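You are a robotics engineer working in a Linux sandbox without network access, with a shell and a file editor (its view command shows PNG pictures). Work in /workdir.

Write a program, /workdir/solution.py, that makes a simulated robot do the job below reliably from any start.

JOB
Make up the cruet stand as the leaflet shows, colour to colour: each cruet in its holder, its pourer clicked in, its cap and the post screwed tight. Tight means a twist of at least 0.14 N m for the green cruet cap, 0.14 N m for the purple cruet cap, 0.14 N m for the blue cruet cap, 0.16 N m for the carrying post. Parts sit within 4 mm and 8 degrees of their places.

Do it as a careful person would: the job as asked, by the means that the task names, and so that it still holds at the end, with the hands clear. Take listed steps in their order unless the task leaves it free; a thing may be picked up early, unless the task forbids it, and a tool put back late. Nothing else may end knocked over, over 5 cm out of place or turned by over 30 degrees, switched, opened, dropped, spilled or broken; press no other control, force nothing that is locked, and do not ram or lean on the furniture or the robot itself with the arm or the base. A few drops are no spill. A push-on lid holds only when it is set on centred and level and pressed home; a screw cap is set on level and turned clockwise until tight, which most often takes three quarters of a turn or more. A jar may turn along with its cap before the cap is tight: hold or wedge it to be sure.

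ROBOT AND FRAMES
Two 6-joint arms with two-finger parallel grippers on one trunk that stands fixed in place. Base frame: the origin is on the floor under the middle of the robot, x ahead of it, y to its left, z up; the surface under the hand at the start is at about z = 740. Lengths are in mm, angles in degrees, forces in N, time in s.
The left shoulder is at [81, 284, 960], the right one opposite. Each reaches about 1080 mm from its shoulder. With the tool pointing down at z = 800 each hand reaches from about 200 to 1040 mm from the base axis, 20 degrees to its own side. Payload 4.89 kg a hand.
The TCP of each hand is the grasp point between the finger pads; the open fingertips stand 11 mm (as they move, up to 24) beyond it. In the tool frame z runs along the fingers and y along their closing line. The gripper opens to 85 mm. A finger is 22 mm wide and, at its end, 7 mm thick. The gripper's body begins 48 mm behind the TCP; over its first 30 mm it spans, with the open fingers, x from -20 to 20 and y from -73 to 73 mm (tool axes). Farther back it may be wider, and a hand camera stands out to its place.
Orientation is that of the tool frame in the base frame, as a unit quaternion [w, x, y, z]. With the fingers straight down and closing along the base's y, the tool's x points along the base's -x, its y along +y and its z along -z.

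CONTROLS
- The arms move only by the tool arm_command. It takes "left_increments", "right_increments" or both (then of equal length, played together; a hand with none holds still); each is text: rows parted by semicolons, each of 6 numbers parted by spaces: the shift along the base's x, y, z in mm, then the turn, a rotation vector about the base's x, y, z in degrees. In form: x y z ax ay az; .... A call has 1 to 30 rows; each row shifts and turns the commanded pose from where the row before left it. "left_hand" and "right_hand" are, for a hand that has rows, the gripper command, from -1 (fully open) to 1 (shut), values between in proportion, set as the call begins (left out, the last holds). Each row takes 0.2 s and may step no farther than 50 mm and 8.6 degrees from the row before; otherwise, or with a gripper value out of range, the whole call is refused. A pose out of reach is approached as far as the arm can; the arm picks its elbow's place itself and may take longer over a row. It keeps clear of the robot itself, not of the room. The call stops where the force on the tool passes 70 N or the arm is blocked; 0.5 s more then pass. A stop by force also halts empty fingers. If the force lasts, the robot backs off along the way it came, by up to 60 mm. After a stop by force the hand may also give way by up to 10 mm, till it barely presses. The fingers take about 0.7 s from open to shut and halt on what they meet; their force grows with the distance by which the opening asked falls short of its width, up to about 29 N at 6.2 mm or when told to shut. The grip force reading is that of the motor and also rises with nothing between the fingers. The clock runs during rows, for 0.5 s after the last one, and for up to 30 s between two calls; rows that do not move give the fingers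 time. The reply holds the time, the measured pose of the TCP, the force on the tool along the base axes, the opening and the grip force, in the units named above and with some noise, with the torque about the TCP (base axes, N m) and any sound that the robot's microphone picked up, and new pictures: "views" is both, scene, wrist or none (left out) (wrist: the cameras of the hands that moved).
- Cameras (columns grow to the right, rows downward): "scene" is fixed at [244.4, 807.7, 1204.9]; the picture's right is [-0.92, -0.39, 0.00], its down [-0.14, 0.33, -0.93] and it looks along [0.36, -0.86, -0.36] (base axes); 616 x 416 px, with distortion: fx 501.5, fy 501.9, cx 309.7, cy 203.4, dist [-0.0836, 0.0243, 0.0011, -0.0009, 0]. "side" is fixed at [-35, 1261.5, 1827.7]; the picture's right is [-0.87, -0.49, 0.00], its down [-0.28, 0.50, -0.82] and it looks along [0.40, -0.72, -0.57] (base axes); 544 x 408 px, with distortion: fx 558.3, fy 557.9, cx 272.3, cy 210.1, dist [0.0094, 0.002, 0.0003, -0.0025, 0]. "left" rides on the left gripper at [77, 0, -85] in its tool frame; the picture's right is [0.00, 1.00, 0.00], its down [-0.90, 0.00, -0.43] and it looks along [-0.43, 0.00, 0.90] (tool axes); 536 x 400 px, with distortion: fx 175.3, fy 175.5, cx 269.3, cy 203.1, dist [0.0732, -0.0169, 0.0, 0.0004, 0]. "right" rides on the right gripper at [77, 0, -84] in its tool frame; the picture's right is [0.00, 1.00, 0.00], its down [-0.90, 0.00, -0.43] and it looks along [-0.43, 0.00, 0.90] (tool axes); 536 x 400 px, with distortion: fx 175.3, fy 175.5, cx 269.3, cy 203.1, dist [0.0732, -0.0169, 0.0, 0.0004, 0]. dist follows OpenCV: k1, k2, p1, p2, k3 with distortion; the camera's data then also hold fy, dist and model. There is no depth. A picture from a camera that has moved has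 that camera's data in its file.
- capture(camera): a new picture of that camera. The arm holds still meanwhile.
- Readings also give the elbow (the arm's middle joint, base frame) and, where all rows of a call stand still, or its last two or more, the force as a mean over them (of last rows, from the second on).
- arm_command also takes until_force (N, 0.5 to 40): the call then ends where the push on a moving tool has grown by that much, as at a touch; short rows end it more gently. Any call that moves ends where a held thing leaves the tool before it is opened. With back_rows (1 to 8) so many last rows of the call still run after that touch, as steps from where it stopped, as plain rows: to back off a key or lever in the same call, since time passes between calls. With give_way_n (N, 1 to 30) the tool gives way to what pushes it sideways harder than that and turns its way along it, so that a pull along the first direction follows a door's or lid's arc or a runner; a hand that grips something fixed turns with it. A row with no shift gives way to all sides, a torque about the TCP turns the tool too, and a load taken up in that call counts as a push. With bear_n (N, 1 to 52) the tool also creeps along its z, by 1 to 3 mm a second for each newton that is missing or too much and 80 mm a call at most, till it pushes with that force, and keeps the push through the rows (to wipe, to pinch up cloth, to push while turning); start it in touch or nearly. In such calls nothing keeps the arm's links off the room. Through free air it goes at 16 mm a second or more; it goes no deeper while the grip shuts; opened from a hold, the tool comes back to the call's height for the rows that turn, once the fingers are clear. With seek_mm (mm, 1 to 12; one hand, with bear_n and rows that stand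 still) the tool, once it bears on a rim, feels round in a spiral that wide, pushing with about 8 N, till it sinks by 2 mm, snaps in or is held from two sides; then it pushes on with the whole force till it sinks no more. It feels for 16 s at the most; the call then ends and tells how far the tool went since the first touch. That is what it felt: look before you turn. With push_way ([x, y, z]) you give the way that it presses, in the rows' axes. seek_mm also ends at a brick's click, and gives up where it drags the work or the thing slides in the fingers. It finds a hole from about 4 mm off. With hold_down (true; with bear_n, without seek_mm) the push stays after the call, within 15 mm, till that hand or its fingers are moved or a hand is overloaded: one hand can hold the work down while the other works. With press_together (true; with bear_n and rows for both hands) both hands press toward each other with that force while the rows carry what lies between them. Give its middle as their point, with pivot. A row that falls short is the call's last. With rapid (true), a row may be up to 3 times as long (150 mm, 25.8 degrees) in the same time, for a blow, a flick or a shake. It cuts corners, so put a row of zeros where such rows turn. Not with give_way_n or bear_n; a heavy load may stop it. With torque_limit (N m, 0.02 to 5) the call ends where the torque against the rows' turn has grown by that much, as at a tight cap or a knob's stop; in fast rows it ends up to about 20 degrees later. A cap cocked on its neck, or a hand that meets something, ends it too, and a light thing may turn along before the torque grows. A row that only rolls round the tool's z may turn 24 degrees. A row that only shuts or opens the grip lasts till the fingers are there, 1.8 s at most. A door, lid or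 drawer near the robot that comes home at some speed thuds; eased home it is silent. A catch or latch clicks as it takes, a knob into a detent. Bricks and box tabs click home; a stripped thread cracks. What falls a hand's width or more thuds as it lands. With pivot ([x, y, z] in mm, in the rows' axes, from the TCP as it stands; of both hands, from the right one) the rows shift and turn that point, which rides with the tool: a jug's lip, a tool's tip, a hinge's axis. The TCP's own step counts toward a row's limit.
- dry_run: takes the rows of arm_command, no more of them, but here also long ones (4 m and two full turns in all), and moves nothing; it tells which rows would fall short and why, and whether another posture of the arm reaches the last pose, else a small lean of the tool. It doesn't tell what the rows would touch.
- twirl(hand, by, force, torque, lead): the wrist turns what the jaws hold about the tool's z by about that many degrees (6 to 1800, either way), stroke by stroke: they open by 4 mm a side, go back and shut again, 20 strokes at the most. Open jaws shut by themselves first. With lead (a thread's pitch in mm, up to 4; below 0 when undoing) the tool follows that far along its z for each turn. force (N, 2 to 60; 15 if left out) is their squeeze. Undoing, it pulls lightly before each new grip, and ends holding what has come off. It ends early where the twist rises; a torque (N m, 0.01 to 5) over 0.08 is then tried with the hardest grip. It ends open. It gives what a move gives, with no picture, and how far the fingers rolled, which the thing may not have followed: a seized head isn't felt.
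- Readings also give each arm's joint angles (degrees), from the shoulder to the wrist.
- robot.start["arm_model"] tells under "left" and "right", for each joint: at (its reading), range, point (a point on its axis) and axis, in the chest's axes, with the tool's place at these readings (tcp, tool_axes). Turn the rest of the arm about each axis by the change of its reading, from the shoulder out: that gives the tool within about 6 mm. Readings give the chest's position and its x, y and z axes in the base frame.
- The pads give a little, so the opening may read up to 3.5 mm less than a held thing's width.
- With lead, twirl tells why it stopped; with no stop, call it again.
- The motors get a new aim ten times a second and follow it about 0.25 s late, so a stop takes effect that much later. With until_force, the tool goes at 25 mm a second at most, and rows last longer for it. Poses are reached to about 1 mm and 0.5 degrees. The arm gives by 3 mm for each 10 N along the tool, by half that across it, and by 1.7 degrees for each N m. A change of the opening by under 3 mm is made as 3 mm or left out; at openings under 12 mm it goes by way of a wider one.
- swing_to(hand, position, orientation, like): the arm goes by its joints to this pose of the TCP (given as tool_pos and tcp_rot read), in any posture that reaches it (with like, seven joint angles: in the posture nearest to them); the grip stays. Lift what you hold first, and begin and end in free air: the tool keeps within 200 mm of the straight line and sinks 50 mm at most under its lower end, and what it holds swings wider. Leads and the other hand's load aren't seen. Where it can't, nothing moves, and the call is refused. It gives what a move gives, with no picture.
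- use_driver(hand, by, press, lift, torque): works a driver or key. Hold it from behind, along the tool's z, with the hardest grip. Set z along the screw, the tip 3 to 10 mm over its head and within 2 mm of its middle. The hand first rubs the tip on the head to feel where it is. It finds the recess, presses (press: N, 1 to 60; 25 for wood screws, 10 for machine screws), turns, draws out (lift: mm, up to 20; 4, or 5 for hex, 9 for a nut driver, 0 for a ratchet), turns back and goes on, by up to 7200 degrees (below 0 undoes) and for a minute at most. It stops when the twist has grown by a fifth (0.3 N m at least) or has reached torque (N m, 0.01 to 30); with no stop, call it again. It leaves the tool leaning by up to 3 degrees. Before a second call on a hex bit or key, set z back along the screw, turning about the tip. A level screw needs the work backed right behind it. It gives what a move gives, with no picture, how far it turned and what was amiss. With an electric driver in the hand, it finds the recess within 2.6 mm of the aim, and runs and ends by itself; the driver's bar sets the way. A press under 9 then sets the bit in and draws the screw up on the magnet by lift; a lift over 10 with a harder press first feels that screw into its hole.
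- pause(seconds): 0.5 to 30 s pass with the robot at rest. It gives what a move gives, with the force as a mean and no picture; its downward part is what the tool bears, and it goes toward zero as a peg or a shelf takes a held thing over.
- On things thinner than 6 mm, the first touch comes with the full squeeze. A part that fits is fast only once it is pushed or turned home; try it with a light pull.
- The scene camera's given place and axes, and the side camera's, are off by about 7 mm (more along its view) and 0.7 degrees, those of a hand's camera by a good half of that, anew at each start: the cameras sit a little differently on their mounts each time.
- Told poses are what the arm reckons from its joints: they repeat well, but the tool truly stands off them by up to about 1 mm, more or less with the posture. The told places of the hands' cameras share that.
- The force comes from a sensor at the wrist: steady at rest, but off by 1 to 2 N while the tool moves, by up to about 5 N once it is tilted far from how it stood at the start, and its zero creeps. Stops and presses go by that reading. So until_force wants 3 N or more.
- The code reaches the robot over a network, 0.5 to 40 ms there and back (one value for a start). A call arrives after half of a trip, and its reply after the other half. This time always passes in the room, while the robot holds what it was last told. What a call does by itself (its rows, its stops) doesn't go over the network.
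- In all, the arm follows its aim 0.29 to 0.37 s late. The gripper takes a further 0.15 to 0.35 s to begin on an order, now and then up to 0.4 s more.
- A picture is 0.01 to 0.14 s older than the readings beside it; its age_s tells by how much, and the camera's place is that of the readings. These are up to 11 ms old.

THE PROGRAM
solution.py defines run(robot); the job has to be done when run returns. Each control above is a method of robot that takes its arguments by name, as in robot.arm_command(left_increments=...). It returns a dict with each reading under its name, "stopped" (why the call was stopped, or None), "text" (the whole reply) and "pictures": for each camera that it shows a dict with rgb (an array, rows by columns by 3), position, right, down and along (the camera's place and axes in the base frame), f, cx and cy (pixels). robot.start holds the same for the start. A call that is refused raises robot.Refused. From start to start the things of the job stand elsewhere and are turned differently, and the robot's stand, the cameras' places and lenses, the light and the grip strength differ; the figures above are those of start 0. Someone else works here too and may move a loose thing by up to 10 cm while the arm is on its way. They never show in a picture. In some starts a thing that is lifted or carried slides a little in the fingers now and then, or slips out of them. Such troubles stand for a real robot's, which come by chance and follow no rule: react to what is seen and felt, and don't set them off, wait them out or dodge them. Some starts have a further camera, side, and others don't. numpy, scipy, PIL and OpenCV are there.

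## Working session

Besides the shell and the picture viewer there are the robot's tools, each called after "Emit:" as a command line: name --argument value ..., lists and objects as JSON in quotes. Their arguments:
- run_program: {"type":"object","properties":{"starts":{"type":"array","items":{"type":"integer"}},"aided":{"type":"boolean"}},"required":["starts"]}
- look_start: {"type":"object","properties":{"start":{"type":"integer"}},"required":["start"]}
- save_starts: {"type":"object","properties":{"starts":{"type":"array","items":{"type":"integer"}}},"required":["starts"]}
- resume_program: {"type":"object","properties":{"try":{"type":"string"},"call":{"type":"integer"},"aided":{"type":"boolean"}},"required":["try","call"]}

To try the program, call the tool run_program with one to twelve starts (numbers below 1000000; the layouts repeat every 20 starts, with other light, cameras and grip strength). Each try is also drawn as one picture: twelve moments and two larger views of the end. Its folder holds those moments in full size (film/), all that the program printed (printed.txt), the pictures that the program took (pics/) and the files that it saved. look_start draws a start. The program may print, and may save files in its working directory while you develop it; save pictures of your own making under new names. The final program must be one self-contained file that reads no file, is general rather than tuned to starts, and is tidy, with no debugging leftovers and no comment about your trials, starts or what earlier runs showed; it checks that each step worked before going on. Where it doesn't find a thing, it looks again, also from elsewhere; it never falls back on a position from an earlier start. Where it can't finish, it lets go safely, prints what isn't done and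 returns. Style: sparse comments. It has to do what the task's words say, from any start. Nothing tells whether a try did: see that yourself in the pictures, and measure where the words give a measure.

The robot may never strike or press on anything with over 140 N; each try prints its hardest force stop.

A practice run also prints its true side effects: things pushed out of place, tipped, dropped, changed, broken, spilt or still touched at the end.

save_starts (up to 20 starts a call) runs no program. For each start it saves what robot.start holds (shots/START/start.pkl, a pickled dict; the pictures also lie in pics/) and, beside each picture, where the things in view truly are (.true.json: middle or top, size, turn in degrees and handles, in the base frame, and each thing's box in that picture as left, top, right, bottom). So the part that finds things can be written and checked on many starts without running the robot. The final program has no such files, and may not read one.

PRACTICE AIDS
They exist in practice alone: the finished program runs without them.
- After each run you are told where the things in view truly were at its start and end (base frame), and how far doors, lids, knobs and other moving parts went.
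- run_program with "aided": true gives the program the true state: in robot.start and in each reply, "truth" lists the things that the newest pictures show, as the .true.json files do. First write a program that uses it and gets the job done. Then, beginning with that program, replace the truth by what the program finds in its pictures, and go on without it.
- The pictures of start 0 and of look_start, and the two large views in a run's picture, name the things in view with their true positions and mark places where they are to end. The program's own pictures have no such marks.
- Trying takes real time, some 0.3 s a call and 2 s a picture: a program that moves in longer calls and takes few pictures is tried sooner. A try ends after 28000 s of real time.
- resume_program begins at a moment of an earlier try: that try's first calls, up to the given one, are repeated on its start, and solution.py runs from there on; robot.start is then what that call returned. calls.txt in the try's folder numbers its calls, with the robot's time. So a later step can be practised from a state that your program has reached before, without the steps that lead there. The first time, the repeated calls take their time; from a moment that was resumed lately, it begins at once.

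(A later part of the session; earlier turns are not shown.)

```bash
cd /workdir && wc -l p1.py p2.py dbg.py solution.py && cat p1.py
```

```text
   465 p1.py
   607 p2.py
    73 dbg.py
  1146 solution.py
  2291 total
"""Make up the cruet stand: cruets into their holders, pourers clicked in, caps and post screwed tight.

Lengths are in mm and angles in degrees. Every part is found by fitting its shape to the hand cameras' pictures.
"""
from copy import copy
from dataclasses import dataclass, field

import cv2
import numpy as np
from scipy.spatial.transform import Rotation

TABLE = 740.0
UP = np.array([0.0, 0.0, 1.0])
HOLDER_BEARINGS = {"blue": 0, "green": 120, "purple": 240}
HOLDER_RADIUS, STAND_DECK = 58.0, 16.0
CONTENTS = {"blue": "amber", "green": "dark", "purple": "dark"}

# Hue, its tolerance, and the ranges of saturation and of brightness, with the table top taken as white.
TINTS = {
    "blue": (218, 26, (0.25, 2), (0.12, 9)),
    "green": (130, 52, (0.27, 2), (0.12, 9)),
    "purple": (290, 44, (0.27, 2), (0.12, 9)),
    "amber": (38, 8, (0.42, 2), (0.35, 9)),
    "orange": (25, 8, (0.40, 2), (0.45, 9)),
    "cream": (40, 14, (0.14, 0.40), (0.55, 9)),
    "red": (10, 12, (0.36, 2), (0.04, 0.75)),
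    "dark": (0, 360, (-1, 2), (-1, 0.52)),
    "white": (0, 360, (-1, 0.24), (0.40, 9)),
}


class Trouble(Exception):
    """A step went wrong; it may be tried again."""


# ---------------------------------------------------------------- geometry

def spin(vector):
    return Rotation.from_rotvec(np.asarray(vector, float), degrees=True).as_matrix()


def turn(yaw):
    return spin([0, 0, yaw])


def wrap(angle, period=360):
    return (angle + period / 2) % period - period / 2


def bearing(vector):
    return float(np.degrees(np.arctan2(vector[1], vector[0])))


def length(vector):
    return float(np.linalg.norm(vector))


def ramp(value, width):
    return np.clip(value / width + 0.5, 0, 1)


def block(xs, ys, zs):
    """All combinations of the coordinates; with two of each, the corners of a box."""
    return np.array([(x, y, z) for x in xs for y in ys for z in zs], float)


def pillar(half, bottom, top):
    return block((-half, half), (-half, half), (bottom, top))


def lathe(*rings, count=24):
    a = np.linspace(0, 2 * np.pi, count, endpoint=False)
    return np.vstack([np.c_[r * np.cos(a), r * np.sin(a), np.full(count, z)] for r, z in rings])


def fourfold(points):
    return [points @ turn(yaw).T for yaw in (0, 90, 180, 270)]


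def box_frames(boxes):
    """First corners, axes and sizes of boxes."""
    boxes = np.reshape(boxes, (-1, 8, 3))
    edges = boxes[:, [4, 2, 1]] - boxes[:, :1]
    sizes = np.linalg.norm(edges, axis=2, keepdims=True)
    return boxes[:, 0, :, None], edges / sizes, sizes


def hidden(points, eye, boxes, margin=1.5):
    """Which points have one of the boxes between them and the eye."""
    corners, axes, sizes = box_frames(boxes)
    start, way = axes @ (eye[:, None] - corners), axes @ (points - eye).T + 1e-9
    a, b = (-margin - start) / way, (sizes + margin - start) / way
    enter, leave = np.minimum(a, b).max(1), np.maximum(a, b).min(1)
    return ((enter < leave) & (enter < 1) & (leave > 0)).any(0)


def gap(points, boxes):
    """The least distance from the points to the boxes, below zero inside."""
    corners, axes, sizes = box_frames(boxes)
    out = np.abs(axes @ (np.transpose(points) - corners) - sizes / 2) - sizes / 2
    return (np.linalg.norm(out.clip(0), axis=1) + out.max(1).clip(None, 0)).min(initial=np.inf)


# ---------------------------------------------------------------- the parts

@dataclass
class Shape:
    """A part in its own frame: origin under its middle, z up along its axis."""
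    height: float
    width: float
    skins: list  # tint, convex pieces, the way they face
    probes: list  # tint, points, weight: a coarse template for the search
    boxes: list
    period: float = 0  # turn after which it looks the same; 0 if round
    lies: bool = False
    blind: list = field(default_factory=list)  # its own boxes that cover its skins

    def __post_init__(self):
        clouds = []
        for box in self.boxes:
            counts = np.ceil(box_frames(box)[2].ravel() / 7).astype(int) + 1
            grid = block(*(np.linspace(0, 1, n) for n in counts))
            points = box[0] + grid[(grid % 1 == 0).any(1)] @ (box[[4, 2, 1]] - box[0])
            if self.period != 90 and np.allclose(box.mean(0)[:2], 0):
                points[:, :2] *= np.minimum(1, box[7, 0] / np.hypot(points[:, :1], points[:, 1:2]).clip(1))
            clouds.append(points)
        self.cloud = np.vstack(clouds)


def stand_shape():
    skins, probes, boxes = [], [], [pillar(100, 0, STAND_DECK), pillar(4, STAND_DECK, 36)]
    for colour, yaw in HOLDER_BEARINGS.items():
        def around(points):
            return [(p + [HOLDER_RADIUS, 0, 0]) @ turn(yaw).T for p in fourfold(points)]
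        wall = [block((23.8, 26.9), (-26.9, 26.9), [15.5]), block([23.8], (-23.8, 23.8), [32.5]),
                block((25.4, 26.9), (-26.9, 26.9), [35.5])]
        skins.append((colour, around(np.vstack(wall)), None))
        probes += [(colour, np.vstack(around(block([25], (-18, 0, 18), [28]))), 1.2),
                   (colour, np.vstack(around(block([42], (-18, 18), [28]))), -0.9)]
        boxes += around(block((23.8, 26.9), (-26.9, 26.9), (STAND_DECK, 36)))
    return Shape(36, 200, skins, probes, boxes, period=360)


def cruet_shape(colour):
    def on_face(half, bottom, top):
        return fourfold(block([22.6], (-half, half), (bottom, top)))
    top = np.vstack(fourfold(block([21.9], (-19.2, 19.2), (81, 83))))
    skins = [(CONTENTS[colour], [top, lathe((20, 83), (13, 93))], UP)]
    for way, low, high, middle in zip(fourfold(np.array([1.0, 0, 0])), on_face(17.6, 32.3, 39.8),
                                      on_face(17.6, 64.2, 72), on_face(16, 39.8, 64.2)):
        skins += [(colour, [low, high], way), ("white", [middle], way)]
    probes = [(CONTENTS[colour], np.vstack(fourfold(block([18], (-17, 0), [82]))), 1.0),
              (CONTENTS[colour], np.vstack(fourfold(block([29], (-15, 15), [82]))), -1.0),
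              (colour, np.vstack(fourfold(block([22.6], (-12, 0, 12), (36, 68)))), 4.0)]
    neck = pillar(12.5, 90, 113)
    return Shape(113, 45, skins, probes, [pillar(22.5, 0, 83), neck], period=90, lies=True, blind=[neck])


def round_shape(tint, pieces, core, shell, bare=()):
    solids = [lathe(*rings) for rings in pieces]
    boxes = [pillar(s[:, 0].max(), s[:, 2].min(), s[:, 2].max()) for s in solids] + list(bare)
    probes = [(tint, lathe(*core, count=6), 1.0), (tint, lathe(*shell, count=8), -1.0)]
    corners = np.vstack(boxes)
    return Shape(corners[:, 2].max(), 2 * corners[:, 0].max(), [(tint, solids, None)], probes, boxes, lies=True)


def pourer_shape(colour):
    pieces = [((6.4, 0), (7.9, 2), (7.9, 9)), ((11.4, 9), (11.4, 17.2)), ((5.2, 17.2), (2.5, 29))]
    return round_shape(colour, pieces, core=((4, 3), (8, 13), (1, 23)), shell=((13, 0), (16, 13), (9, 26)))


def cap_shape(colour):
    return round_shape(colour, [((17, 0), (17, 39), (16, 40))], core=((12, 6), (12, 34)), shell=((24, 6), (24, 34)))


def post_shape():
    knob = ((10.5, 151), (15.5, 156), (15.5, 185), (11.5, 189))
    return round_shape("red", [knob], core=((10, 158), (10, 182)), shell=((23, 158), (23, 182)),
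                       bare=(pillar(9.5, 0, 25), pillar(4, 25, 150)))


def tray_shape(tint, height):
    outer = np.vstack(fourfold(block([110], (-100, 100), (0, height))) + fourfold(block([107], [107], (0, height))))
    probes = [(tint, np.vstack(fourfold(block([100], (-90, -30, 30, 90), [8]))), 1.0),
              (tint, np.vstack(fourfold(block([122], (-90, -30, 30, 90), [8]))), -1.0)]
    rims = fourfold(block((106, 110), (-110, 110), (0, height)))
    return Shape(height, 220, [(tint, [outer], None)], probes, rims, period=90)


class Thing:
    def __init__(self, name, shape):
        self.name, self.shape = name, shape
        self.pos, self.rot = None, np.eye(3)

    def world(self, points):
        return np.asarray(points, float) @ self.rot.T + self.pos

    def at(self, height):
        return self.world([0, 0, height])

    @property
    def boxes(self):
        return [self.world(box) for box in self.shape.boxes]

    @property
    def middle(self):
        return self.at(self.shape.height / 2)

    @property
    def lean(self):
        return float(np.degrees(np.arccos(np.clip(self.rot[2, 2], -1, 1))))


def fingertip(opening):
    """How far the fingertips stand beyond the TCP."""
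    return np.sqrt(57 ** 2 - (opening / 2 - 5.4) ** 2) - 32.7


def hand_boxes(opening):
    """The fingers, gripper, camera and wrist, in the tool frame."""
    tip, half = fingertip(opening), opening / 2
    finger = [block((-11, 11), (half, half + 8), (tip - 22, tip)),
              block((-12, 12), (half, half + 18), (tip - 40, tip - 22)),
              block((-19, 19), (max(half - 12, 0), 56 + half * 0.42), (-90, tip - 40))]
    return finger + [box * [1, -1, 1] for box in finger] + [
        block((-20, 20), (-40, 40), (-80, -48)), block((-40, 40), (-45, 45), (-290, -78)),
        block((-57, -30), (-18, 18), (-120, -79)), block((62, 99), (-14, 14), (-115, -81))]


# ---------------------------------------------------------------- seeing

class Camera:
    """What is learnt about a hand camera: its white, and how it sits off its told place."""

    def __init__(self, rgb):
        self.white = np.median(rgb[20:150, 130:400].reshape(-1, 3), 0).astype(np.float32)
        self.error = np.zeros(6)


class Shot:
    def __init__(self, picture, camera, hand, load=None):
        self.camera, self.hand, self.load = camera, hand, load.boxes if load else []
        self.image = picture["rgb"].astype(np.float32) / camera.white
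        self.hsv = cv2.cvtColor(cv2.GaussianBlur(self.image, (0, 0), 0.8), cv2.COLOR_RGB2HSV)
        self.focal = np.array([picture["f"], picture.get("fy", picture["f"])])
        self.centre = np.array([picture["cx"], picture["cy"]])
        self.dist = picture.get("dist", [0] * 5)
        u, _, vt = np.linalg.svd(np.array([picture["right"], picture["down"], picture["along"]], float).T)
        self.told = np.array(picture["position"], float), u @ vt
        self.tints = {}

    def pose(self):
        (eye, axes), error = self.told, self.camera.error
        return eye + axes @ error[:3], axes @ spin(error[3:])

    def plane(self, points):
        eye, axes = self.pose()
        local = (points - eye) @ axes
        return (local[:, :2] / local[:, 2:].clip(1)).clip(-1.6, 1.6)

    def project(self, points):
        x, y = self.plane(points).T
        k1, k2, p1, p2, k3 = self.dist
        r = np.minimum(x * x + y * y, 3.4)
        gain = 1 + r * (k1 + r * (k2 + r * k3))
        return np.c_[x * gain + 2 * p1 * x * y + p2 * (r + 2 * x * x),
                     y * gain + 2 * p2 * x * y + p1 * (r + 2 * y * y)] * self.focal + self.centre

    def shows(self, points, boxes=()):
        pixels = self.project(points)
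        inside = ((pixels > 6) & (pixels < np.array(self.image.shape[1::-1]) - 7)).all(1)
        return inside & ~hidden(points, self.pose()[0], [*self.hand, *self.load, *boxes])

    def tint(self, name):
        if name not in self.tints:
            hue, spread, (pale, vivid), (dim, bright) = TINTS[name]
            h, s, v = self.hsv.transpose(2, 0, 1)
            self.tints[name] = (ramp(spread - np.abs(wrap(h - hue)), spread / 2)
                                * ramp(np.minimum(s - pale, vivid - s), 0.16)
                                * ramp(v - dim, 0.08) * ramp(bright - v, 0.25)).astype(np.float32)
        return self.tints[name]

    def outline(self, pieces):
        """Points on the joint silhouette of convex pieces, and its outward normals in the picture."""
        hulls = []
        for piece in pieces:
            flat = self.plane(piece) * self.focal
            ring = cv2.convexHull(flat.astype(np.float32), returnPoints=False).ravel()
            sides = np.roll(flat[ring], -1, 0) - flat[ring]
            lengths = np.linalg.norm(sides, axis=1) + 1e-9
            hulls.append((piece[ring], flat[ring], sides, lengths, sides[:, ::-1] * [1, -1] / lengths[:, None]))
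        points, normals = [], []
        for hull in hulls:
            corners, flat, sides, lengths, outward = hull
            starts = np.r_[0, np.cumsum(lengths)]
            along = np.arange(1, starts[-1], max(2, starts[-1] / 150))
            i = np.searchsorted(starts, along) - 1
            share = ((along - starts[i]) / lengths[i])[:, None]
            free = np.ones(len(i), bool)
            for other in hulls:
                for step in (0.3, 2.0) if other is not hull else ():
                    beside = flat[i] + sides[i] * share + step * outward[i]
                    free &= (beside @ other[4].T - (other[4] * other[1]).sum(1)).max(1) > 0
            points.append((corners[i] + (np.roll(corners, -1, 0)[i] - corners[i]) * share)[free])
            normals.append(outward[i][free])
        return np.vstack(points), np.vstack(normals)

    def edges(self, tint, pixels, normals, reach):
        """How far along each normal the tint ends, and whether it does so within reach."""
        steps = np.arange(-reach - 2, reach + 2.01, 0.5)
        line = (pixels[:, None] + normals[:, None] * steps[:, None]).astype(np.float32)
        colours = cv2.remap(self.image, line, None, cv2.INTER_CUBIC)
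        tinted = cv2.remap(self.tint(tint), line, None, cv2.INTER_LINEAR)
        slope = np.linalg.norm(colours[:, 6:-2] - colours[:, 2:-6], axis=2)
        drop = ((tinted[:, :-8] + tinted[:, 1:-7]) / 2 - tinted[:, 8:]).clip(0)
        rows, best = np.arange(len(pixels)), np.argmax(slope * drop, 1)
        found = drop[rows, best] > 0.25
        for climb in (True, True, False):
            best = best.clip(1, slope.shape[1] - 2)
            a, b, c = near = [slope[rows, best + i] for i in (-1, 0, 1)]
            best = best + (np.argmax(near, 0) - 1) * climb
        return steps[4:-4][best] + np.clip((a - c) / np.minimum(a - 2 * b + c, -1e-6), -2, 2) / 4, found


def match(things, shots, others, reach):
    """Outline points of the things with the edges found near them, and the number of points in view."""
    matches, in_view = [], 0
    for shot in shots:
        eye = shot.pose()[0]
        for thing in things:
            cover = [box for other in [*others, *things] if other is not thing for box in other.boxes]
            cover += [thing.world(box) for box in thing.shape.blind]
            for tint, pieces, way in thing.shape.skins:
                pieces = [thing.world(piece) for piece in pieces]
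                sight = eye - pieces[0].mean(0)
                if way is not None and sight @ thing.rot @ way < 0.3 * length(sight):
                    continue
                points, normals = shot.outline(pieces)
                seen = shot.shows(points, [box for box in cover if box[:, 2].max() > points[:, 2].min(initial=0)])
                if seen.any():
                    points, normals = points[seen], normals[seen]
                    pixels = shot.project(points)
                    offsets, found = shot.edges(tint, pixels, normals, reach)
                    targets = (pixels * normals).sum(1) + offsets
                    matches.append((shot, points[found], normals[found], targets[found]))
                    in_view += len(points)
    return matches, in_view


def fit(things, shots, others, give, reaches=(5, 3, 2), axes=np.eye(3), camera=None):
    """Move the things, as one body, onto their edges; returns the share of their outline that agrees.

    give holds the likely shift along and turn about the axes. A given camera's error is fitted as well.
    """
    pivot, homes = things[0].middle, [(thing.pos, thing.rot) for thing in things]
    scale = np.r_[give, [4, 4, 4, 0.5, 0.5, 0.5] if camera else []].astype(float)
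    first_error = camera.error if camera else None

    def apply(x):
        shift, rot = axes @ (x * scale)[:3], spin(axes @ (x * scale)[3:6])
        if camera:
            camera.error = first_error + (x * scale)[6:]
        return rot, pivot + shift - rot @ pivot

    def misses(x):
        rot, shift = apply(x)
        return np.concatenate([(shot.project(points @ rot.T + shift) * normals).sum(1) - targets
                               for shot, points, normals, targets in matches])

    x, quality = np.zeros(len(scale)), 0.0
    for reach in reaches:
        rot, shift = apply(x)
        matches, in_view = match(things, shots, others, reach)
        if sum(len(m[1]) for m in matches) < 12:
            return 0.0
        matches = [(shot, (points - shift) @ rot, normals, targets) for shot, points, normals, targets in matches]
        miss = misses(x)
        slopes = np.array([(misses(x + d) - miss) / 0.01 if s else 0 * miss
                           for s, d in zip(scale, np.eye(len(x)) * 0.01)]).T
        step = np.zeros(len(x))
        for spread in reach * np.array([1, 0.5, 0.3, 0.2, 0.2, 0.2]):
            weighted = slopes.T / (1 + ((miss + slopes @ step) / spread) ** 2)
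            step = -np.linalg.solve(weighted @ slopes + np.eye(len(x)), weighted @ miss + x)
        x = x + step
        quality = np.exp(-misses(x) ** 2 / 1.5).sum() / in_view
        rot, shift = apply(x)
        for thing, (pos, home_rot) in zip(things, homes):
            thing.pos, thing.rot = rot @ pos + shift, rot @ home_rot
    return float(quality)


class Template:
    """Scores a shape's coarse template at every cell of a patch of the table, over several pictures."""

    def __init__(self, shots, centre, span, step):
        self.shots, self.step, self.pad = shots, step, int(160 / step)
        self.xs, self.ys = (np.arange(c - s - 160, c + s + 160, step) for c, s in zip(centre, span))
        self.views, self.layers = {}, {}

    def layer(self, tint, z):
        """How much the pictures show the tint at each cell, at this height."""
        xs, ys = self.xs[::3], self.ys[::3]

        def fine(values):
            return cv2.warpAffine(values.reshape(len(xs), len(ys), -1).astype(np.float32), 3 * np.eye(2, 3),
                                  (len(self.ys), len(self.xs)), borderMode=cv2.BORDER_REPLICATE)
        if z not in self.views:
            points = np.stack(np.meshgrid(xs, ys, [z], indexing="ij"), -1).reshape(-1, 3)
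            self.views[z] = [(shot, shot.project(points), shot.shows(points)) for shot in self.shots]
        if (tint, z) not in self.layers:
            total = sum(cv2.remap(shot.tint(tint), fine(pixels), None, cv2.INTER_LINEAR) * fine(seen)
                        for shot, pixels, seen in self.views[z])
            self.layers[tint, z] = total / fine(sum(seen for _, _, seen in self.views[z]).clip(2))
        return self.layers[tint, z]

    def score(self, shape, rot, level):
        sums = {}
        for tint, points, weight in shape.probes:
            for x, y, z in (points - shape.height / 2 * UP) @ rot.T:
                i, j = self.pad + round(x / self.step), self.pad + round(y / self.step)
                patch = self.layer(tint, 4 * round((level + z) / 4))[i:i - 2 * self.pad, j:j - 2 * self.pad]
                sums[tint] = sums.get(tint, 0) + weight / len(points) * patch
        return np.min(list(sums.values()), 0)

    def guesses(self, shape, lying):
        """For each peak, best first: its score, the shape's middle there and its likely attitudes."""
        if lying:
            stubby = shape.height < 1.5 * shape.width
            rots = [turn(yaw) @ spin([0, 90, 0]) for yaw in range(0, 360, 15 if stubby else 5)]
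            doubts = range(0, 360, 60 if stubby else 180)
        else:
            rots = [turn(yaw) for yaw in np.arange(0, shape.period or 1, 5 if shape.width > 100 else 10)]
            doubts = (0, 30, 60) if shape.lies and shape.period else (0,)
        level = TABLE + 2 + (shape.width if lying else shape.height) / 2
        scores = np.array([self.score(shape, rot, level) for rot in rots])
        best, clear = scores.max(0), round(20 / self.step)
        while best.max() > 0.12:
            i, j = np.unravel_index(best.argmax(), best.shape)
            yield (best[i, j], np.array([self.xs[i + self.pad], self.ys[j + self.pad], level]),
                   [turn(yaw) @ rots[scores[:, i, j].argmax()] for yaw in doubts])
            best[max(i - clear, 0):i + clear + 1, max(j - clear, 0):j + clear + 1] = 0


def search(thing, template, others):
    """The poses in which the thing may be, as copies of it with their quality, best first."""
    shape, found = thing.shape, []

    def examine(guess, weight):
        shots = sorted(template.shots, key=lambda shot: length(shot.pose()[0] - guess.middle))[:4]
        swivel = 25 if guess.lean > 45 or shape.period else 0
        return weight * fit([guess], shots, others, (6, 6, 4 * shape.lies, 0, 0, swivel), (5, 3, 2)), guess

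    if thing.pos is not None:
        found.append(examine(copy(thing), 1))
    taken = [box for other in others if other.shape.lies and shape.lies for box in other.boxes]
    for lying in (False, True)[:1 + shape.lies]:
        peaks = (peak for peak in template.guesses(shape, lying) if gap([peak[1]], taken) > 3)
        for _, (score, middle, rots) in zip(range(3), peaks):
            for rot in rots:
                guess = copy(thing)
                guess.pos, guess.rot = middle - rot[:, 2] * shape.height / 2 - 2 * UP * (not shape.lies), rot
                result = examine(guess, min(1, score / 0.35))
                if -5 < guess.world(shape.cloud)[:, 2].min() - TABLE < STAND_DECK + 5:
                    found.append(result)
    return sorted(found, key=lambda pair: -pair[0])
```

```bash
cd /workdir && cat p2.py
```

```text
# ---------------------------------------------------------------- the arms

def attitude(yaw, tilt=0):
    """Fingers down, then leant forward by tilt and turned by yaw."""
    return turn(yaw) @ spin([0, -tilt, 0]) @ np.diag([-1.0, 1.0, -1.0])


class Arm:
    def __init__(self, robot, side):
        self.robot, self.side, self.inward = robot, side, 1 if side == "right" else -1
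        self.model = model = {key: np.array(value) for key, value in robot.start["arm_model"][side].items()}
        points, axes = model["point"], model["axis"]
        self.shoulder = points[0] + robot.start["chest position"]
        self.span = length(points[3] - points[1]) + length(points[4] - points[3]) - 7
        self.side_offset = (points[5] - points[0]) @ axes[1]
        self.wrist_offset = abs((model["tcp"] - points[5]) @ axes[5])
        self.tool_length = length(np.cross(model["tcp"] - points[5], axes[5]))
        self.camera, self.load, self.sounds = None, None, ""
        self.read(robot.start)
        self.first_yaw = bearing(self.rot[:, 1]) - 90
        self.accept()

    def read(self, reply):
        self.pos, quaternion, self.force, self.moment, self.opening, self.joints = (
            np.array(reply[f"{self.side}_{name}"], float)
            for name in ("tool_pos", "tcp_rot", "force", "moment", "gripper_width", "joint angles"))
        self.rot = Rotation.from_quat(np.roll(quaternion, -1)).as_matrix()
        self.sounds += " ".join(line for line in reply["text"].splitlines() if line.startswith("heard"))
        if self.load:
            self.load.pos, self.load.rot = self.pos + self.rot @ self.load_pos, self.rot @ self.load_rot
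        return reply

    def accept(self):
        """Take the measured pose as the commanded one."""
        wound = self.first_yaw + (self.joints - self.model["at"]) @ self.model["axis"][:, 2]
        self.yaw = wound + wrap(bearing(self.rot[:, 1]) - 90 - wound)
        ahead, _, up = self.rot[:, 2] @ turn(self.yaw)
        self.aim, self.aim_rot, self.tilt = self.pos, self.rot, bearing([-up, ahead])

    def ceiling(self, pos, rot):
        """The greatest height that the TCP reaches above pos."""
        out = length((pos - self.tool_length * rot[:, 2] - self.shoulder)[:2])
        out = np.sqrt(max(out ** 2 - self.side_offset ** 2, 0)) - self.wrist_offset
        spare = self.span ** 2 - out ** 2
        return self.shoulder[2] + self.tool_length * rot[2, 2] + np.sign(spare) * np.sqrt(abs(spare))

    def play(self, rows, opening=None, **options):
        """Runs the rows; False if a force stopped them."""
        if opening is not None:
            options[self.side + "_hand"] = float(np.clip(1 - opening / 42.5, -1, 1))
        for first in range(0, len(rows), 30):
            options[self.side + "_increments"] = ";".join(
                " ".join(f"{value:.3f}" for value in row) for row in rows[first:first + 30])
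            stopped = self.read(self.robot.arm_command(**options))["stopped"]
            if stopped:
                self.accept()
            if self.load and self.opening < self.load_width - 6:
                lost, self.load = self.load, None
                lost.pos = None
                raise Trouble(f"the {lost.name} left the fingers")
            if stopped:
                return False
        return True

    def follow(self, poses, step=35, opening=None, **options):
        rows = []
        for pos, yaw, tilt in poses:
            count = int(max(length(pos - self.aim) / step, np.hypot(yaw - self.yaw, tilt - self.tilt) / 7)) + 1
            for share in np.arange(1, count + 1) / count:
                rot = attitude(self.yaw + (yaw - self.yaw) * share, self.tilt + (tilt - self.tilt) * share)
                rows.append(np.r_[(pos - self.aim) / count,
                                  Rotation.from_matrix(rot @ self.aim_rot.T).as_rotvec(degrees=True)])
                self.aim_rot = rot
            self.aim, self.yaw, self.tilt = np.array(pos, float), yaw, tilt
        return self.play(rows + [np.zeros(6)], opening, **options)

    def move(self, poses, step=35, opening=None):
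        """A move through free air, checked at its end."""
        for _ in range(3):
            if not self.follow(poses, step, opening):
                raise Trouble(f"the {self.side} arm was stopped on its way")
            poses = poses[-1:]
            if length(self.pos - poses[0][0]) < 2.5:
                return
            self.wait()
            self.accept()
        if length(self.pos - poses[0][0]) > 6:
            raise Trouble(f"the {self.side} arm did not arrive")

    def shift(self, pos, step=35, opening=None):
        self.move([(pos, self.yaw, self.tilt)], step, opening)

    def feel(self, pos, force, step=3):
        """Go toward pos until a touch; True if there was one."""
        return not self.follow([(pos, self.yaw, self.tilt)], step, until_force=force)

    def wait(self):
        self.play([np.zeros(6)] * 3)

    def grip(self, opening):
        self.load = None
        self.play([np.zeros(6)], opening)

    def hold(self, thing):
        self.load, self.load_width = thing, float(self.opening)
        self.load_pos, self.load_rot = (thing.pos - self.pos) @ self.rot, self.rot.T @ thing.rot

    def twirl(self, **options):
        reply = self.read(self.robot.twirl(hand=self.side, **options))
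        self.accept()
        return reply["text"]

    def look(self):
        picture = self.robot.capture(camera=self.side)["pictures"][self.side]
        self.camera = self.camera or Camera(picture["rgb"])
        hand = [box @ self.rot.T + self.pos for box in hand_boxes(self.opening)[:-1]]
        return Shot(picture, self.camera, hand, self.load)

    def boxes(self, rot, opening=None):
        """The hand and its load about the TCP, in base axes."""
        boxes = hand_boxes(self.opening if opening is None else opening)
        if self.load:
            boxes += [box @ self.load_rot.T + self.load_pos for box in self.load.shape.boxes]
        return np.array(boxes) @ rot.T


# ---------------------------------------------------------------- the job

class Part(Thing):
    """A thing to be fitted at seat, a point in the frame of its base."""

    def __init__(self, name, shape, base, seat, grip, waist, yaw=0, proud=0.0, pitch=0.0):
        super().__init__(name, shape)
        self.base, self.seat, self.yaw, self.pitch = base, np.array(seat, float), yaw, pitch
        self.grip = grip  # height of the TCP on it when it stands
        self.waist = waist  # where along its axis it is taken when it lies
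        self.proud = proud  # how far it rests above its seat until pressed or screwed home


class Job:
    MARGIN = 12
    TORQUE = 0.22

    def __init__(self, robot):
        self.arms = [Arm(robot, "left"), Arm(robot, "right")]
        self.stand = Thing("stand", stand_shape())
        self.trays = [Thing("orange tray", tray_shape("orange", 14)), Thing("cream tray", tray_shape("cream", 24))]
        self.cruets, self.pourers, self.caps, self.mounted = [], [], [], []
        for colour, yaw in HOLDER_BEARINGS.items():
            holder = turn(yaw) @ [HOLDER_RADIUS, 0, STAND_DECK]
            cruet = Part(f"{colour} cruet", cruet_shape(colour), self.stand, holder, 78, 55, yaw=yaw)
            pourer = Part(f"{colour} pourer", pourer_shape(colour), cruet, 104 * UP, 34, 13.2, proud=1)
            self.cruets.append(cruet)
            self.pourers.append(pourer)
            self.caps.append(Part(f"{colour} cap", cap_shape(colour), pourer, -5.7 * UP, 40, 22, proud=5.4, pitch=3))
        self.post = Part("post", post_shape(), self.stand, STAND_DECK * UP, 182, 168, proud=5.3, pitch=1.3)
        self.parts = [*self.cruets, self.post, *self.caps, *self.pourers]

    def others(self, *but):
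        """All things whose place is known, apart from those given and those in a hand."""
        but += tuple(arm.load for arm in self.arms)
        return [thing for thing in (self.stand, *self.parts, *self.trays) if thing.pos is not None and thing not in but]

    def obstacles(self, *but):
        return np.vstack([np.empty((0, 3))] + [thing.world(thing.shape.cloud) for thing in self.others(*but)])

    # ------------------------------------------------------------ getting about

    def floor(self, arm, cloud, pos, yaw, tilt, opening):
        """The least height at which the hand and its load clear all that is under them."""
        boxes = arm.boxes(attitude(0, tilt), opening)
        low, high = boxes.min(1)[:, None] - self.MARGIN, boxes.max(1)[:, None] + self.MARGIN
        points = (cloud - pos * [1, 1, 0]) @ turn(yaw)
        points = points[(np.abs(points[:, :2]) < np.abs(boxes[..., :2]).max() + self.MARGIN).all(1)]
        under = ((points[:, :2] > low[..., :2]) & (points[:, :2] < high[..., :2])).all(2)
        return (np.where(under, points[:, 2], 0).max(1, initial=TABLE + 20) - low[:, 0, 2]).max()

    def travel(self, arm, goal, yaw=0, tilt=0, opening=None):
        """Go round or over everything to the goal, or to the lowest clear place above it."""
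        cloud, start, goal = self.obstacles(), arm.aim, np.array(goal, float)
        widest = max(arm.opening, opening or 0)
        distance = length((goal - start)[:2])
        count = int(max(distance / 16, np.hypot(yaw - arm.yaw, tilt - arm.tilt) / 6.5)) + 2
        shares = np.linspace(0, 1, count)
        yaws, tilts = arm.yaw + (yaw - arm.yaw) * shares, arm.tilt + (tilt - arm.tilt) * shares
        routes = []
        for bow in (0, 0.2, -0.2, 0.4, -0.4) if arm.load and distance > 100 else (0,):
            way = start + np.outer(shares, goal - start) + np.outer(bow * np.sin(np.pi * shares), np.cross(UP, goal - start))
            floors = np.array([self.floor(arm, cloud, *pose, widest) for pose in zip(way, yaws, tilts)])
            ceilings = np.array([arm.ceiling(p, attitude(y, t)) for p, y, t in zip(way, yaws, tilts)])
            needed = np.array([floors[max(i - 2, 0):i + 3].max() for i in range(count)])
            needed = np.maximum(needed, way[:, 2] if arm.load else max(start[2], goal[2]))
            needed = np.minimum(np.maximum.accumulate(needed), np.maximum.accumulate(needed[::-1])[::-1])
            way[:, 2] = np.minimum(needed, ceilings)
            short = max((floors - ceilings).max(), 0)
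            routes.append((20 * short + way[:, 2].max() + abs(bow) * distance / 3, short, way, floors[-1]))
        _, short, way, lowest = min(routes, key=lambda route: route[0])
        if short > self.MARGIN / 2:
            raise Trouble(f"no clear way within reach of the {arm.side} arm")
        if way[0, 2] > start[2] + 5:
            arm.shift(way[0], 25)
        poses = list(zip(way, yaws, tilts))
        arm.move(poses[1:] if arm.load else poses[2:-1:2] + poses[-1:], opening=opening)
        if way[-1, 2] > max(goal[2], lowest) + 3:
            arm.shift(np.r_[goal[:2], max(goal[2], lowest)], 25)

    def park(self, arm):
        spot = np.array([430, -380 * arm.inward, TABLE + 310])
        if length(arm.pos - spot) > 20:
            self.travel(arm, spot)

    def arm_for(self, part):
        """The arm that best reaches both the part and its seat; the other one is sent aside."""
        def ease(arm):
            places = (part.middle, part.base.world(part.seat))
            return min(arm.ceiling(places[0], attitude(0)), arm.ceiling(places[1], attitude(0)) + 100)
        worse, better = sorted(self.arms, key=ease)
        self.park(worse)
        return better

    # ------------------------------------------------------------ finding things

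    def spot(self, thing, template, least):
        found = search(thing, template, self.others(thing))
        if not found or found[0][0] < least:
            return False
        self.relocate(thing, found[0][1])
        return True

    def relocate(self, thing, to):
        """Give a thing a new pose, and with it all that is mounted on it."""
        rot = to.rot @ thing.rot.T
        for part in self.mounted:
            if part.base is thing:
                moved = copy(part)
                moved.pos, moved.rot = to.pos + rot @ (part.pos - thing.pos), rot @ part.rot
                self.relocate(part, moved)
        thing.pos, thing.rot = to.pos, to.rot

    def refine(self, thing, shots, give, least=0.4):
        """Fit a thing anew near where it is thought to be; False if the pictures don't show it there."""
        guess = copy(thing)
        if fit([guess], shots, self.others(thing), give) < least:
            return False
        self.relocate(thing, guess)
        return True

    def survey(self, things, round_=0, shots=()):
        """Look over the whole table with both hands, from other places in each round, for the things."""
        shots = list(shots)
        views = [((500, 260, 320, 0, 15), (560, 130, 290, 0, 10)), ((600, 330, 270, 0, 0), (640, 60, 270, 0, 0)),
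                 ((460, 380, 250, 30, 10), (420, 100, 250, 0, 20)), ((720, 300, 270, 60, 0), (700, 100, 270, -60, 0))]
        for arm, other in (self.arms, self.arms[::-1]) if not shots else ():
            self.park(other)
            for x, y, z, yaw, tilt in views[round_ % len(views)]:
                self.travel(arm, [x, -y * arm.inward, TABLE + z], yaw * arm.inward, tilt, 70)
                shots.append(arm.look())
        template = Template(shots, (620, 0), (340, 600), 4)
        for thing in things:
            self.spot(thing, template, 0.35)
        return shots

    def find(self, thing):
        for round_ in range(4):
            if thing.pos is None:
                self.survey([thing], round_)
        if thing.pos is None:
            raise Trouble(f"the {thing.name} is nowhere to be seen")

    def peer(self, arm, thing, opening=None):
        """Two close pictures of a thing, one aslant and one from above it."""
        top = np.r_[thing.middle[:2], thing.world(thing.shape.cloud)[:, 2].max()]
        shots = []
        for offset, tilt in (([-15, -50 * np.sign(top[1] - self.stand.pos[1]), 55], 20), ([0, 0, 45], 0)):
            self.travel(arm, top + offset, 0, tilt, opening)
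            shots.append(arm.look())
        return shots

    def locate(self, part):
        """Go to a part and measure it closely; returns the arm and its pictures."""
        misses = 0
        for _ in range(7):
            self.find(part)
            arm, expected = self.arm_for(part), part.middle
            shots = self.peer(arm, part, min(part.shape.width + 24, 70))
            template = Template(shots, expected, (150, 150), 2.5)
            if not self.spot(part, template, 0.5):
                misses += 1
                if misses % 2 == 0:
                    part.pos = None
            elif length(part.middle - expected) < 25:
                for other in self.others(part, self.stand, *self.mounted, *self.trays):
                    if length(other.middle - expected) < 150 and not self.refine(other, shots, (2, 2, 1, 0, 0, 0), 0.3):
                        self.spot(other, template, 0.7)
< truncated lines 297-304 >
...-110))):
            shots = []
            for offset in offsets:
                self.travel(arm, self.stand.pos + [*offset, 240], 0)
                shots.append(arm.look())
            if self.spot(self.stand, Template(shots, self.stand.pos, (150, 150), 3), 0.4):
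                return False
        raise Trouble("the stand can't be made out")

    def calibrate(self):
        """Find everything, and learn on the stand how each hand's camera really sits."""
        shots = self.survey([self.stand, *self.cruets, self.post])
        self.find(self.stand)
        for arm, other in (self.arms[::-1], self.arms):
            self.park(other)
            for _ in range(3):
                views = []
                for out, height, yaw, tilt in ((0, 250, 0, 0), (20, 150, 75, 0), (20, 150, -75, 0), (-70, 140, 0, 25)):
                    self.travel(arm, self.stand.pos + turn(yaw) @ [out, 0, height], yaw, tilt, 85)
                    views.append(arm.look())
                arm.camera.error, guess = np.zeros(6), copy(self.stand)
                fit([guess], views, [], (10, 10, 3, 0, 0, 5), (8, 5, 3, 2, 2), camera=arm.camera)
                if all(fit([copy(guess)], [view], [], np.zeros(6), (2,)) > 0.4 for view in views):
                    self.relocate(self.stand, guess)
                    shots += [views[0], views[3]]
                    break
                arm.camera.error = np.zeros(6)
                self.track_stand(arm, views[-1:])
            else:
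                raise Trouble(f"the {arm.side} camera could not be calibrated")
        self.survey([*self.parts, *self.trays], shots=shots)

    # ------------------------------------------------------------ taking and putting down

    def grasps(self, part, slant=0):
        """Ways to take a part: TCP, yaw, tilt, the width between the pads, and how much it is liked."""
        shape, heading = part.shape, bearing(part.rot[:, 2])
        if part.lean < 45:
            yaws = bearing(part.rot[:, 0]) + np.arange(0, 360, 90) if shape.period else np.arange(-90, 91, 15)
            return [(part.at(part.grip), yaw, 0, shape.width, -abs(yaw) / 40) for yaw in wrap(yaws) if abs(yaw) < 135]
        ways = [(heading + 180, part.waist, shape.width, 0)]
        if not slant:
            ways += [(heading, part.waist, shape.width, 0)]
            ways += [(heading + side, shape.height / 2, shape.height, -3) for side in (90, -90) if shape.height < 60]
        bite = min(shape.width / 2 - (7 if slant else 3.5), 10)
        return [(part.at(waist) + (bite - fingertip(width)) * attitude(yaw, slant)[:, 2], wrap(yaw), slant, width,
                 liking - abs(wrap(yaw)) / 60) for yaw, waist, width, liking in ways if abs(wrap(yaw)) < 135]

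    def take(self, arm, part, shots, grasps):
        cloud = self.obstacles(part)

        def merit(choice):
            (pos, yaw, tilt, width, liking), spare = choice
            return min(gap(cloud, arm.boxes(attitude(yaw, tilt), width + spare) + pos), 9) + liking + spare / 5
        (pos, yaw, tilt, width, _), spare = max(((grasp, spare) for grasp in grasps for spare in (8, 13, 20)), key=merit)
        along = attitude(yaw, tilt)[:, 2]
        above = pos - along * (part.world(part.shape.cloud)[:, 2].max() + 40 - pos[2]) / -along[2]
        self.travel(arm, above, yaw, tilt, width + spare)
        if not self.refine(part, [arm.look()], np.zeros(6), 0.3):
            raise Trouble(f"the {part.name} is no longer where it was")
        arm.shift(above)
        if arm.feel(pos, 4, 5):
            if length(arm.pos - pos) > 5:
                raise Trouble(f"the fingers met something at the {part.name}")
            arm.shift(arm.pos + 1.5 * UP)
        shot = arm.look()
        if fit([copy(part)], [shot], self.others(part), (1, 1, 1, 0, 0, 0), (2, 2)) < 0.35:
            raise Trouble(f"the {part.name} is no longer where it was")
        self.refine(part, shots + [shot], (1, 1, 1, 0, 0, 0))
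        arm.grip(0)
        if abs(arm.opening - width) > 3.5:
            arm.grip(width + spare)
            raise Trouble(f"the fingers did not close on the {part.name}")
        across = arm.rot[:, 1]
        part.pos = part.pos - across * ((part.middle - arm.pos) @ across)
        arm.hold(part)
        arm.load_rot = attitude(yaw, tilt).T @ part.rot

    def check_load(self, arm, shot):
        """See whether the load has slid or swung in the fingers, and allow for that."""
        part, shot = arm.load, copy(shot)
        guess, shot.load = copy(part), []
        quality = fit([guess], [shot], [], (1.5, 0, 5, 0, 4, 0), (8, 5, 3, 2), axes=arm.rot)
        swing = Rotation.from_matrix(guess.rot @ part.rot.T).magnitude()
        if quality > 0.4 and (length(guess.at(part.waist) - part.at(part.waist)) > 3 or swing > np.radians(5)):
            part.pos, part.rot = guess.pos, guess.rot
            arm.hold(part)

    def setting(self, arm, place, yaws):
        """The hand's pose that stands its load on the place, at the best of the yaws."""
        _, _, up = axis = arm.load_rot[:, 2]
        tilt = -bearing([-up, axis[0]])
        tilt, cloud = -tilt * (abs(tilt) > 2), self.obstacles()

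        def pose(yaw):
            return place - attitude(yaw, tilt) @ arm.load_pos, yaw, tilt

        def merit(yaw):
            hand = np.array(hand_boxes(arm.opening + 14)) @ attitude(yaw, tilt).T + pose(yaw)[0]
            return min(gap(cloud, hand), 12) - abs(yaw) / 30 - abs(yaw - arm.yaw) / 60
        return pose(max((yaw for yaw in yaws if abs(yaw) <= 135), key=merit))

    def free_spot(self, arm):
        """A place on the table before the stand with room for a leaning hand on either side."""
        cloud = self.obstacles()
        wish = np.array([max(self.stand.pos[0] - 210, 410), -150 * arm.inward, self.stand.pos[2]])
        spots = [wish + [x, y, 0] for x in (0, -30, -60, 30) for y in (0, 40, -40, 90, 140) if wish[0] + x > 395]
        room = block((-45, 45), (-130, 130), (-5, 200))
        return max(spots, key=lambda spot: min(gap(cloud, room + spot), 25) - length(spot - wish) / 10)

    def set_down(self, arm, pos, yaw, tilt):
        """Lower the load to the table with the TCP at pos, let go and draw back."""
        part = arm.load
        self.travel(arm, pos, yaw, tilt)
        arm.shift(pos + 8 * UP, 15)
        if not arm.feel(pos - 8 * UP, 3, 2):
            raise Trouble(f"the {part.name} met no table")
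        arm.grip(arm.opening + 16)
        arm.shift(arm.pos - 45 * arm.rot[:, 2], 12)

    def put_aside(self, arm, swivel=0):
        """Put the load on a free spot as it hangs, but turned by swivel."""
        part, rot = arm.load, attitude(arm.yaw + swivel, arm.tilt)
        points = (part.shape.cloud @ arm.load_rot.T + arm.load_pos) @ rot.T
        waist = rot @ (arm.load_pos + arm.load_rot[:, 2] * part.waist)
        self.set_down(arm, self.free_spot(arm) - [*waist[:2], points[:, 2].min()], arm.yaw + swivel, arm.tilt)

    def stand_up(self, arm, part, shots):
        """One step toward standing a fallen part up: lay it out on a free spot, or from there swing it upright."""
        yaw = 90 * arm.inward
        askew = wrap(yaw + 180 - bearing(part.rot[:, 2]))
        pos, part.pos = part.pos, None
        spot, part.pos = self.free_spot(arm), pos
        if abs(askew) > 30 or length((part.at(part.waist) - spot)[:2]) > 45:
            def winding(grasp):
                return min(abs(wrap(grasp[1] + askew)), 180)
            self.take(arm, part, shots, [(*grasp[:4], grasp[4] - 6 * (winding(grasp) > 135)) for grasp in self.grasps(part)])
            self.put_aside(arm, np.clip(wrap(arm.yaw + askew), -135, 135) - arm.yaw)
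        else:
            self.take(arm, part, shots, self.grasps(part, 40))
            arm.shift(arm.aim + (part.waist + 25) * UP, 15)
            self.check_load(arm, arm.look())
            self.set_down(arm, *self.setting(arm, spot, [yaw]))

    def fetch(self, part):
        """Get the part upright in a hand."""
        for _ in range(8):
            arm, shots = self.locate(part)
            try:
                if part.lean > 45:
                    self.stand_up(arm, part, shots)
                else:
                    self.take(arm, part, shots, self.grasps(part))
                    return arm
            except Trouble as trouble:
                self.recover(trouble)
        raise Trouble(f"the {part.name} could not be picked up")

    def recover(self, trouble):
        print(f"{trouble}")
        for arm in self.arms:
            if arm.load:
                self.put_aside(arm)
            elif arm.pos[2] < TABLE + 200:
                arm.shift(arm.pos - 30 * arm.rot[:, 2] * (abs(arm.tilt) > 10) + 10 * UP, 10)

    # ------------------------------------------------------------ fitting

    def aim(self, arm, part):
        """Bring the part over its seat, measure both, and return the hand's pose with the part resting on it."""
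        def target():
            holder = bearing(part.base.rot[:, 0]) + part.yaw
            yaws = wrap(holder + np.arange(0, 360, 90)) if part.shape.period else [arm.yaw, *range(-90, 91, 30)]
            return self.setting(arm, part.base.world(part.seat) + part.proud * UP, yaws)

        for _ in range(4):
            pos, yaw, tilt = target()
            shots = []
            for aside in (0,) if part.base is self.stand else (45, 0):
                self.travel(arm, pos + turn(yaw) @ [0, -aside * arm.inward, 0], yaw, tilt)
                shots.append(arm.look())
            self.check_load(arm, shots[-1])
            if self.track_stand(arm, shots[-1:]):
                self.refine(part.base, shots, (1.5, 1.5, 0, 0, 0, 0), 0.3)
                better = target()
                if length(better[0] - pos) < 6 and np.hypot(better[1] - yaw, better[2] - tilt) < 4:
                    return better
        raise Trouble(f"the {part.name} could not be brought over its seat")

    def insert(self, arm, part):
        """Lower the part into its seat; if it lands on the rim, feel round for the way in."""
        for radius, count in ((0, 1), (0, 1), (1.7, 6), (3.4, 8)):
            pos, yaw, tilt = self.aim(arm, part)
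            height = arm.aim[2]
            for angle in np.linspace(0, 360, count, endpoint=False):
                goal = pos + turn(angle) @ [radius, 0, 0]
                arm.move([(np.r_[goal[:2], height - 5], yaw, tilt)], 5)
                drift = (arm.pos - arm.aim) * [1, 1, 0]
                if not arm.feel(goal - drift - 12 * UP, 5):
                    raise Trouble(f"the {part.name} met no seat")
                if abs(arm.pos[2] - goal[2]) < 4:
                    return
                arm.shift(np.r_[arm.pos[:2], height - 5], 8)
        raise Trouble(f"the {part.name} does not go in")

    def click(self, arm, part):
        """Press a pourer home, with the fingertips on its collar."""
        collar = part.at(17.5 + fingertip(14))
        arm.grip(40)
        arm.move([(np.r_[arm.pos[:2], collar[2] + 18], arm.yaw, 0)], 10)
        arm.shift(collar + 16 * UP, 10, opening=14)
        unloaded = arm.force[2]
        if not arm.feel(collar - 8 * UP, 4) or abs(arm.pos[2] - collar[2]) > 5:
            raise Trouble(f"the {part.name} is not in the neck")
        for _ in range(14):
            if "snap" in arm.sounds or arm.force[2] - unloaded > 52:
                break
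            arm.follow([(arm.aim - 3 * UP, arm.yaw, 0)])
        arm.shift(np.r_[arm.aim[:2], collar[2] + 20], 8)
        if "snap" not in arm.sounds:
            raise Trouble(f"the {part.name} did not click")

    def screw(self, arm, part):
        """Turn a cap or the post down until it is tight, then measure its twist."""
        home = part.base.world(part.seat) + part.grip * UP
        if abs(arm.tilt) > 2 or length(arm.pos - home - part.proud * UP) > 3:
            arm.grip(part.shape.width + 16)
            arm.move([(home + part.proud * UP, arm.yaw, 0)], 8)
        arm.load, turns, start = None, 0, arm.pos[2]
        while turns < part.proud / part.pitch + 2:
            turns += 1
            if "rose to the torque" in arm.twirl(by=360, force=15, torque=self.TORQUE, lead=part.pitch):
                if start - arm.pos[2] > part.proud - 2.5 and self.twist(arm, part) > self.TORQUE - 0.03:
                    return
        part.pos = home + (arm.pos[2] - start + part.proud - part.grip) * UP
        arm.twirl(by=-360 * min(turns, 5), force=15, lead=-part.pitch)
        arm.grip(part.shape.width + 16)
        raise Trouble(f"the {part.name} did not screw down")

    def twist(self, arm, part):
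        """The twist that a screwed part stands, in N m."""
        arm.grip(0)
        arm.wait()
        rest, twist = arm.moment[2], 0
        for _ in range(20):
            arm.follow([(arm.aim, arm.yaw - 1, 0)])
            twist = arm.moment[2] - rest
            if twist > self.TORQUE - 0.03:
                break
        arm.grip(part.shape.width + 16)
        return twist

    def confirm(self, arm, part):
        """See that the part sits on its seat."""
        part.pos, part.rot = part.base.world(part.seat), part.base.rot @ turn(part.yaw)
        shots = self.peer(arm, part)
        self.track_stand(arm, shots)
        seen = self.refine(part, shots, (2, 2, 3, 0, 0, 3 * bool(part.shape.period)))
        if not seen or length(part.pos - part.base.world(part.seat)) > 3.8:
            raise Trouble(f"the {part.name} is not seen on its seat")
        part.pos[2] = part.base.world(part.seat)[2]

    def mount(self, part):
        for _ in range(4):
            try:
                arm = self.fetch(part)
                arm.sounds = ""
                self.insert(arm, part)
                if part.pitch:
                    self.screw(arm, part)
                elif part.proud:
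                    self.click(arm, part)
                else:
                    arm.grip(part.shape.width + 15)
                self.confirm(arm, part)
                self.mounted.append(part)
                return
            except Trouble as trouble:
                self.recover(trouble)

    def assemble(self):
        self.calibrate()
        for cruet in sorted(self.cruets, key=lambda part: self.arms[0].ceiling(part.base.world(part.seat), attitude(0))):
            self.mount(cruet)
        for part in [*sorted(self.pourers, key=lambda part: part.lean), *self.caps, self.post]:
            if part.base in (self.stand, *self.mounted):
                self.mount(part)


def run(robot):
    job = Job(robot)
    try:
        job.assemble()
    except (Trouble, robot.Refused) as trouble:
        print(f"Giving up: {trouble}")
    for arm in job.arms:
        try:
            if arm.load:
                job.put_aside(arm)
            job.park(arm)
        except (Trouble, robot.Refused) as trouble:
            print(trouble)
    missing = [part.name for part in job.parts if part not in job.mounted]
    print("Not done: " + ", ".join(missing) if missing else "The cruet stand is made up.")
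```

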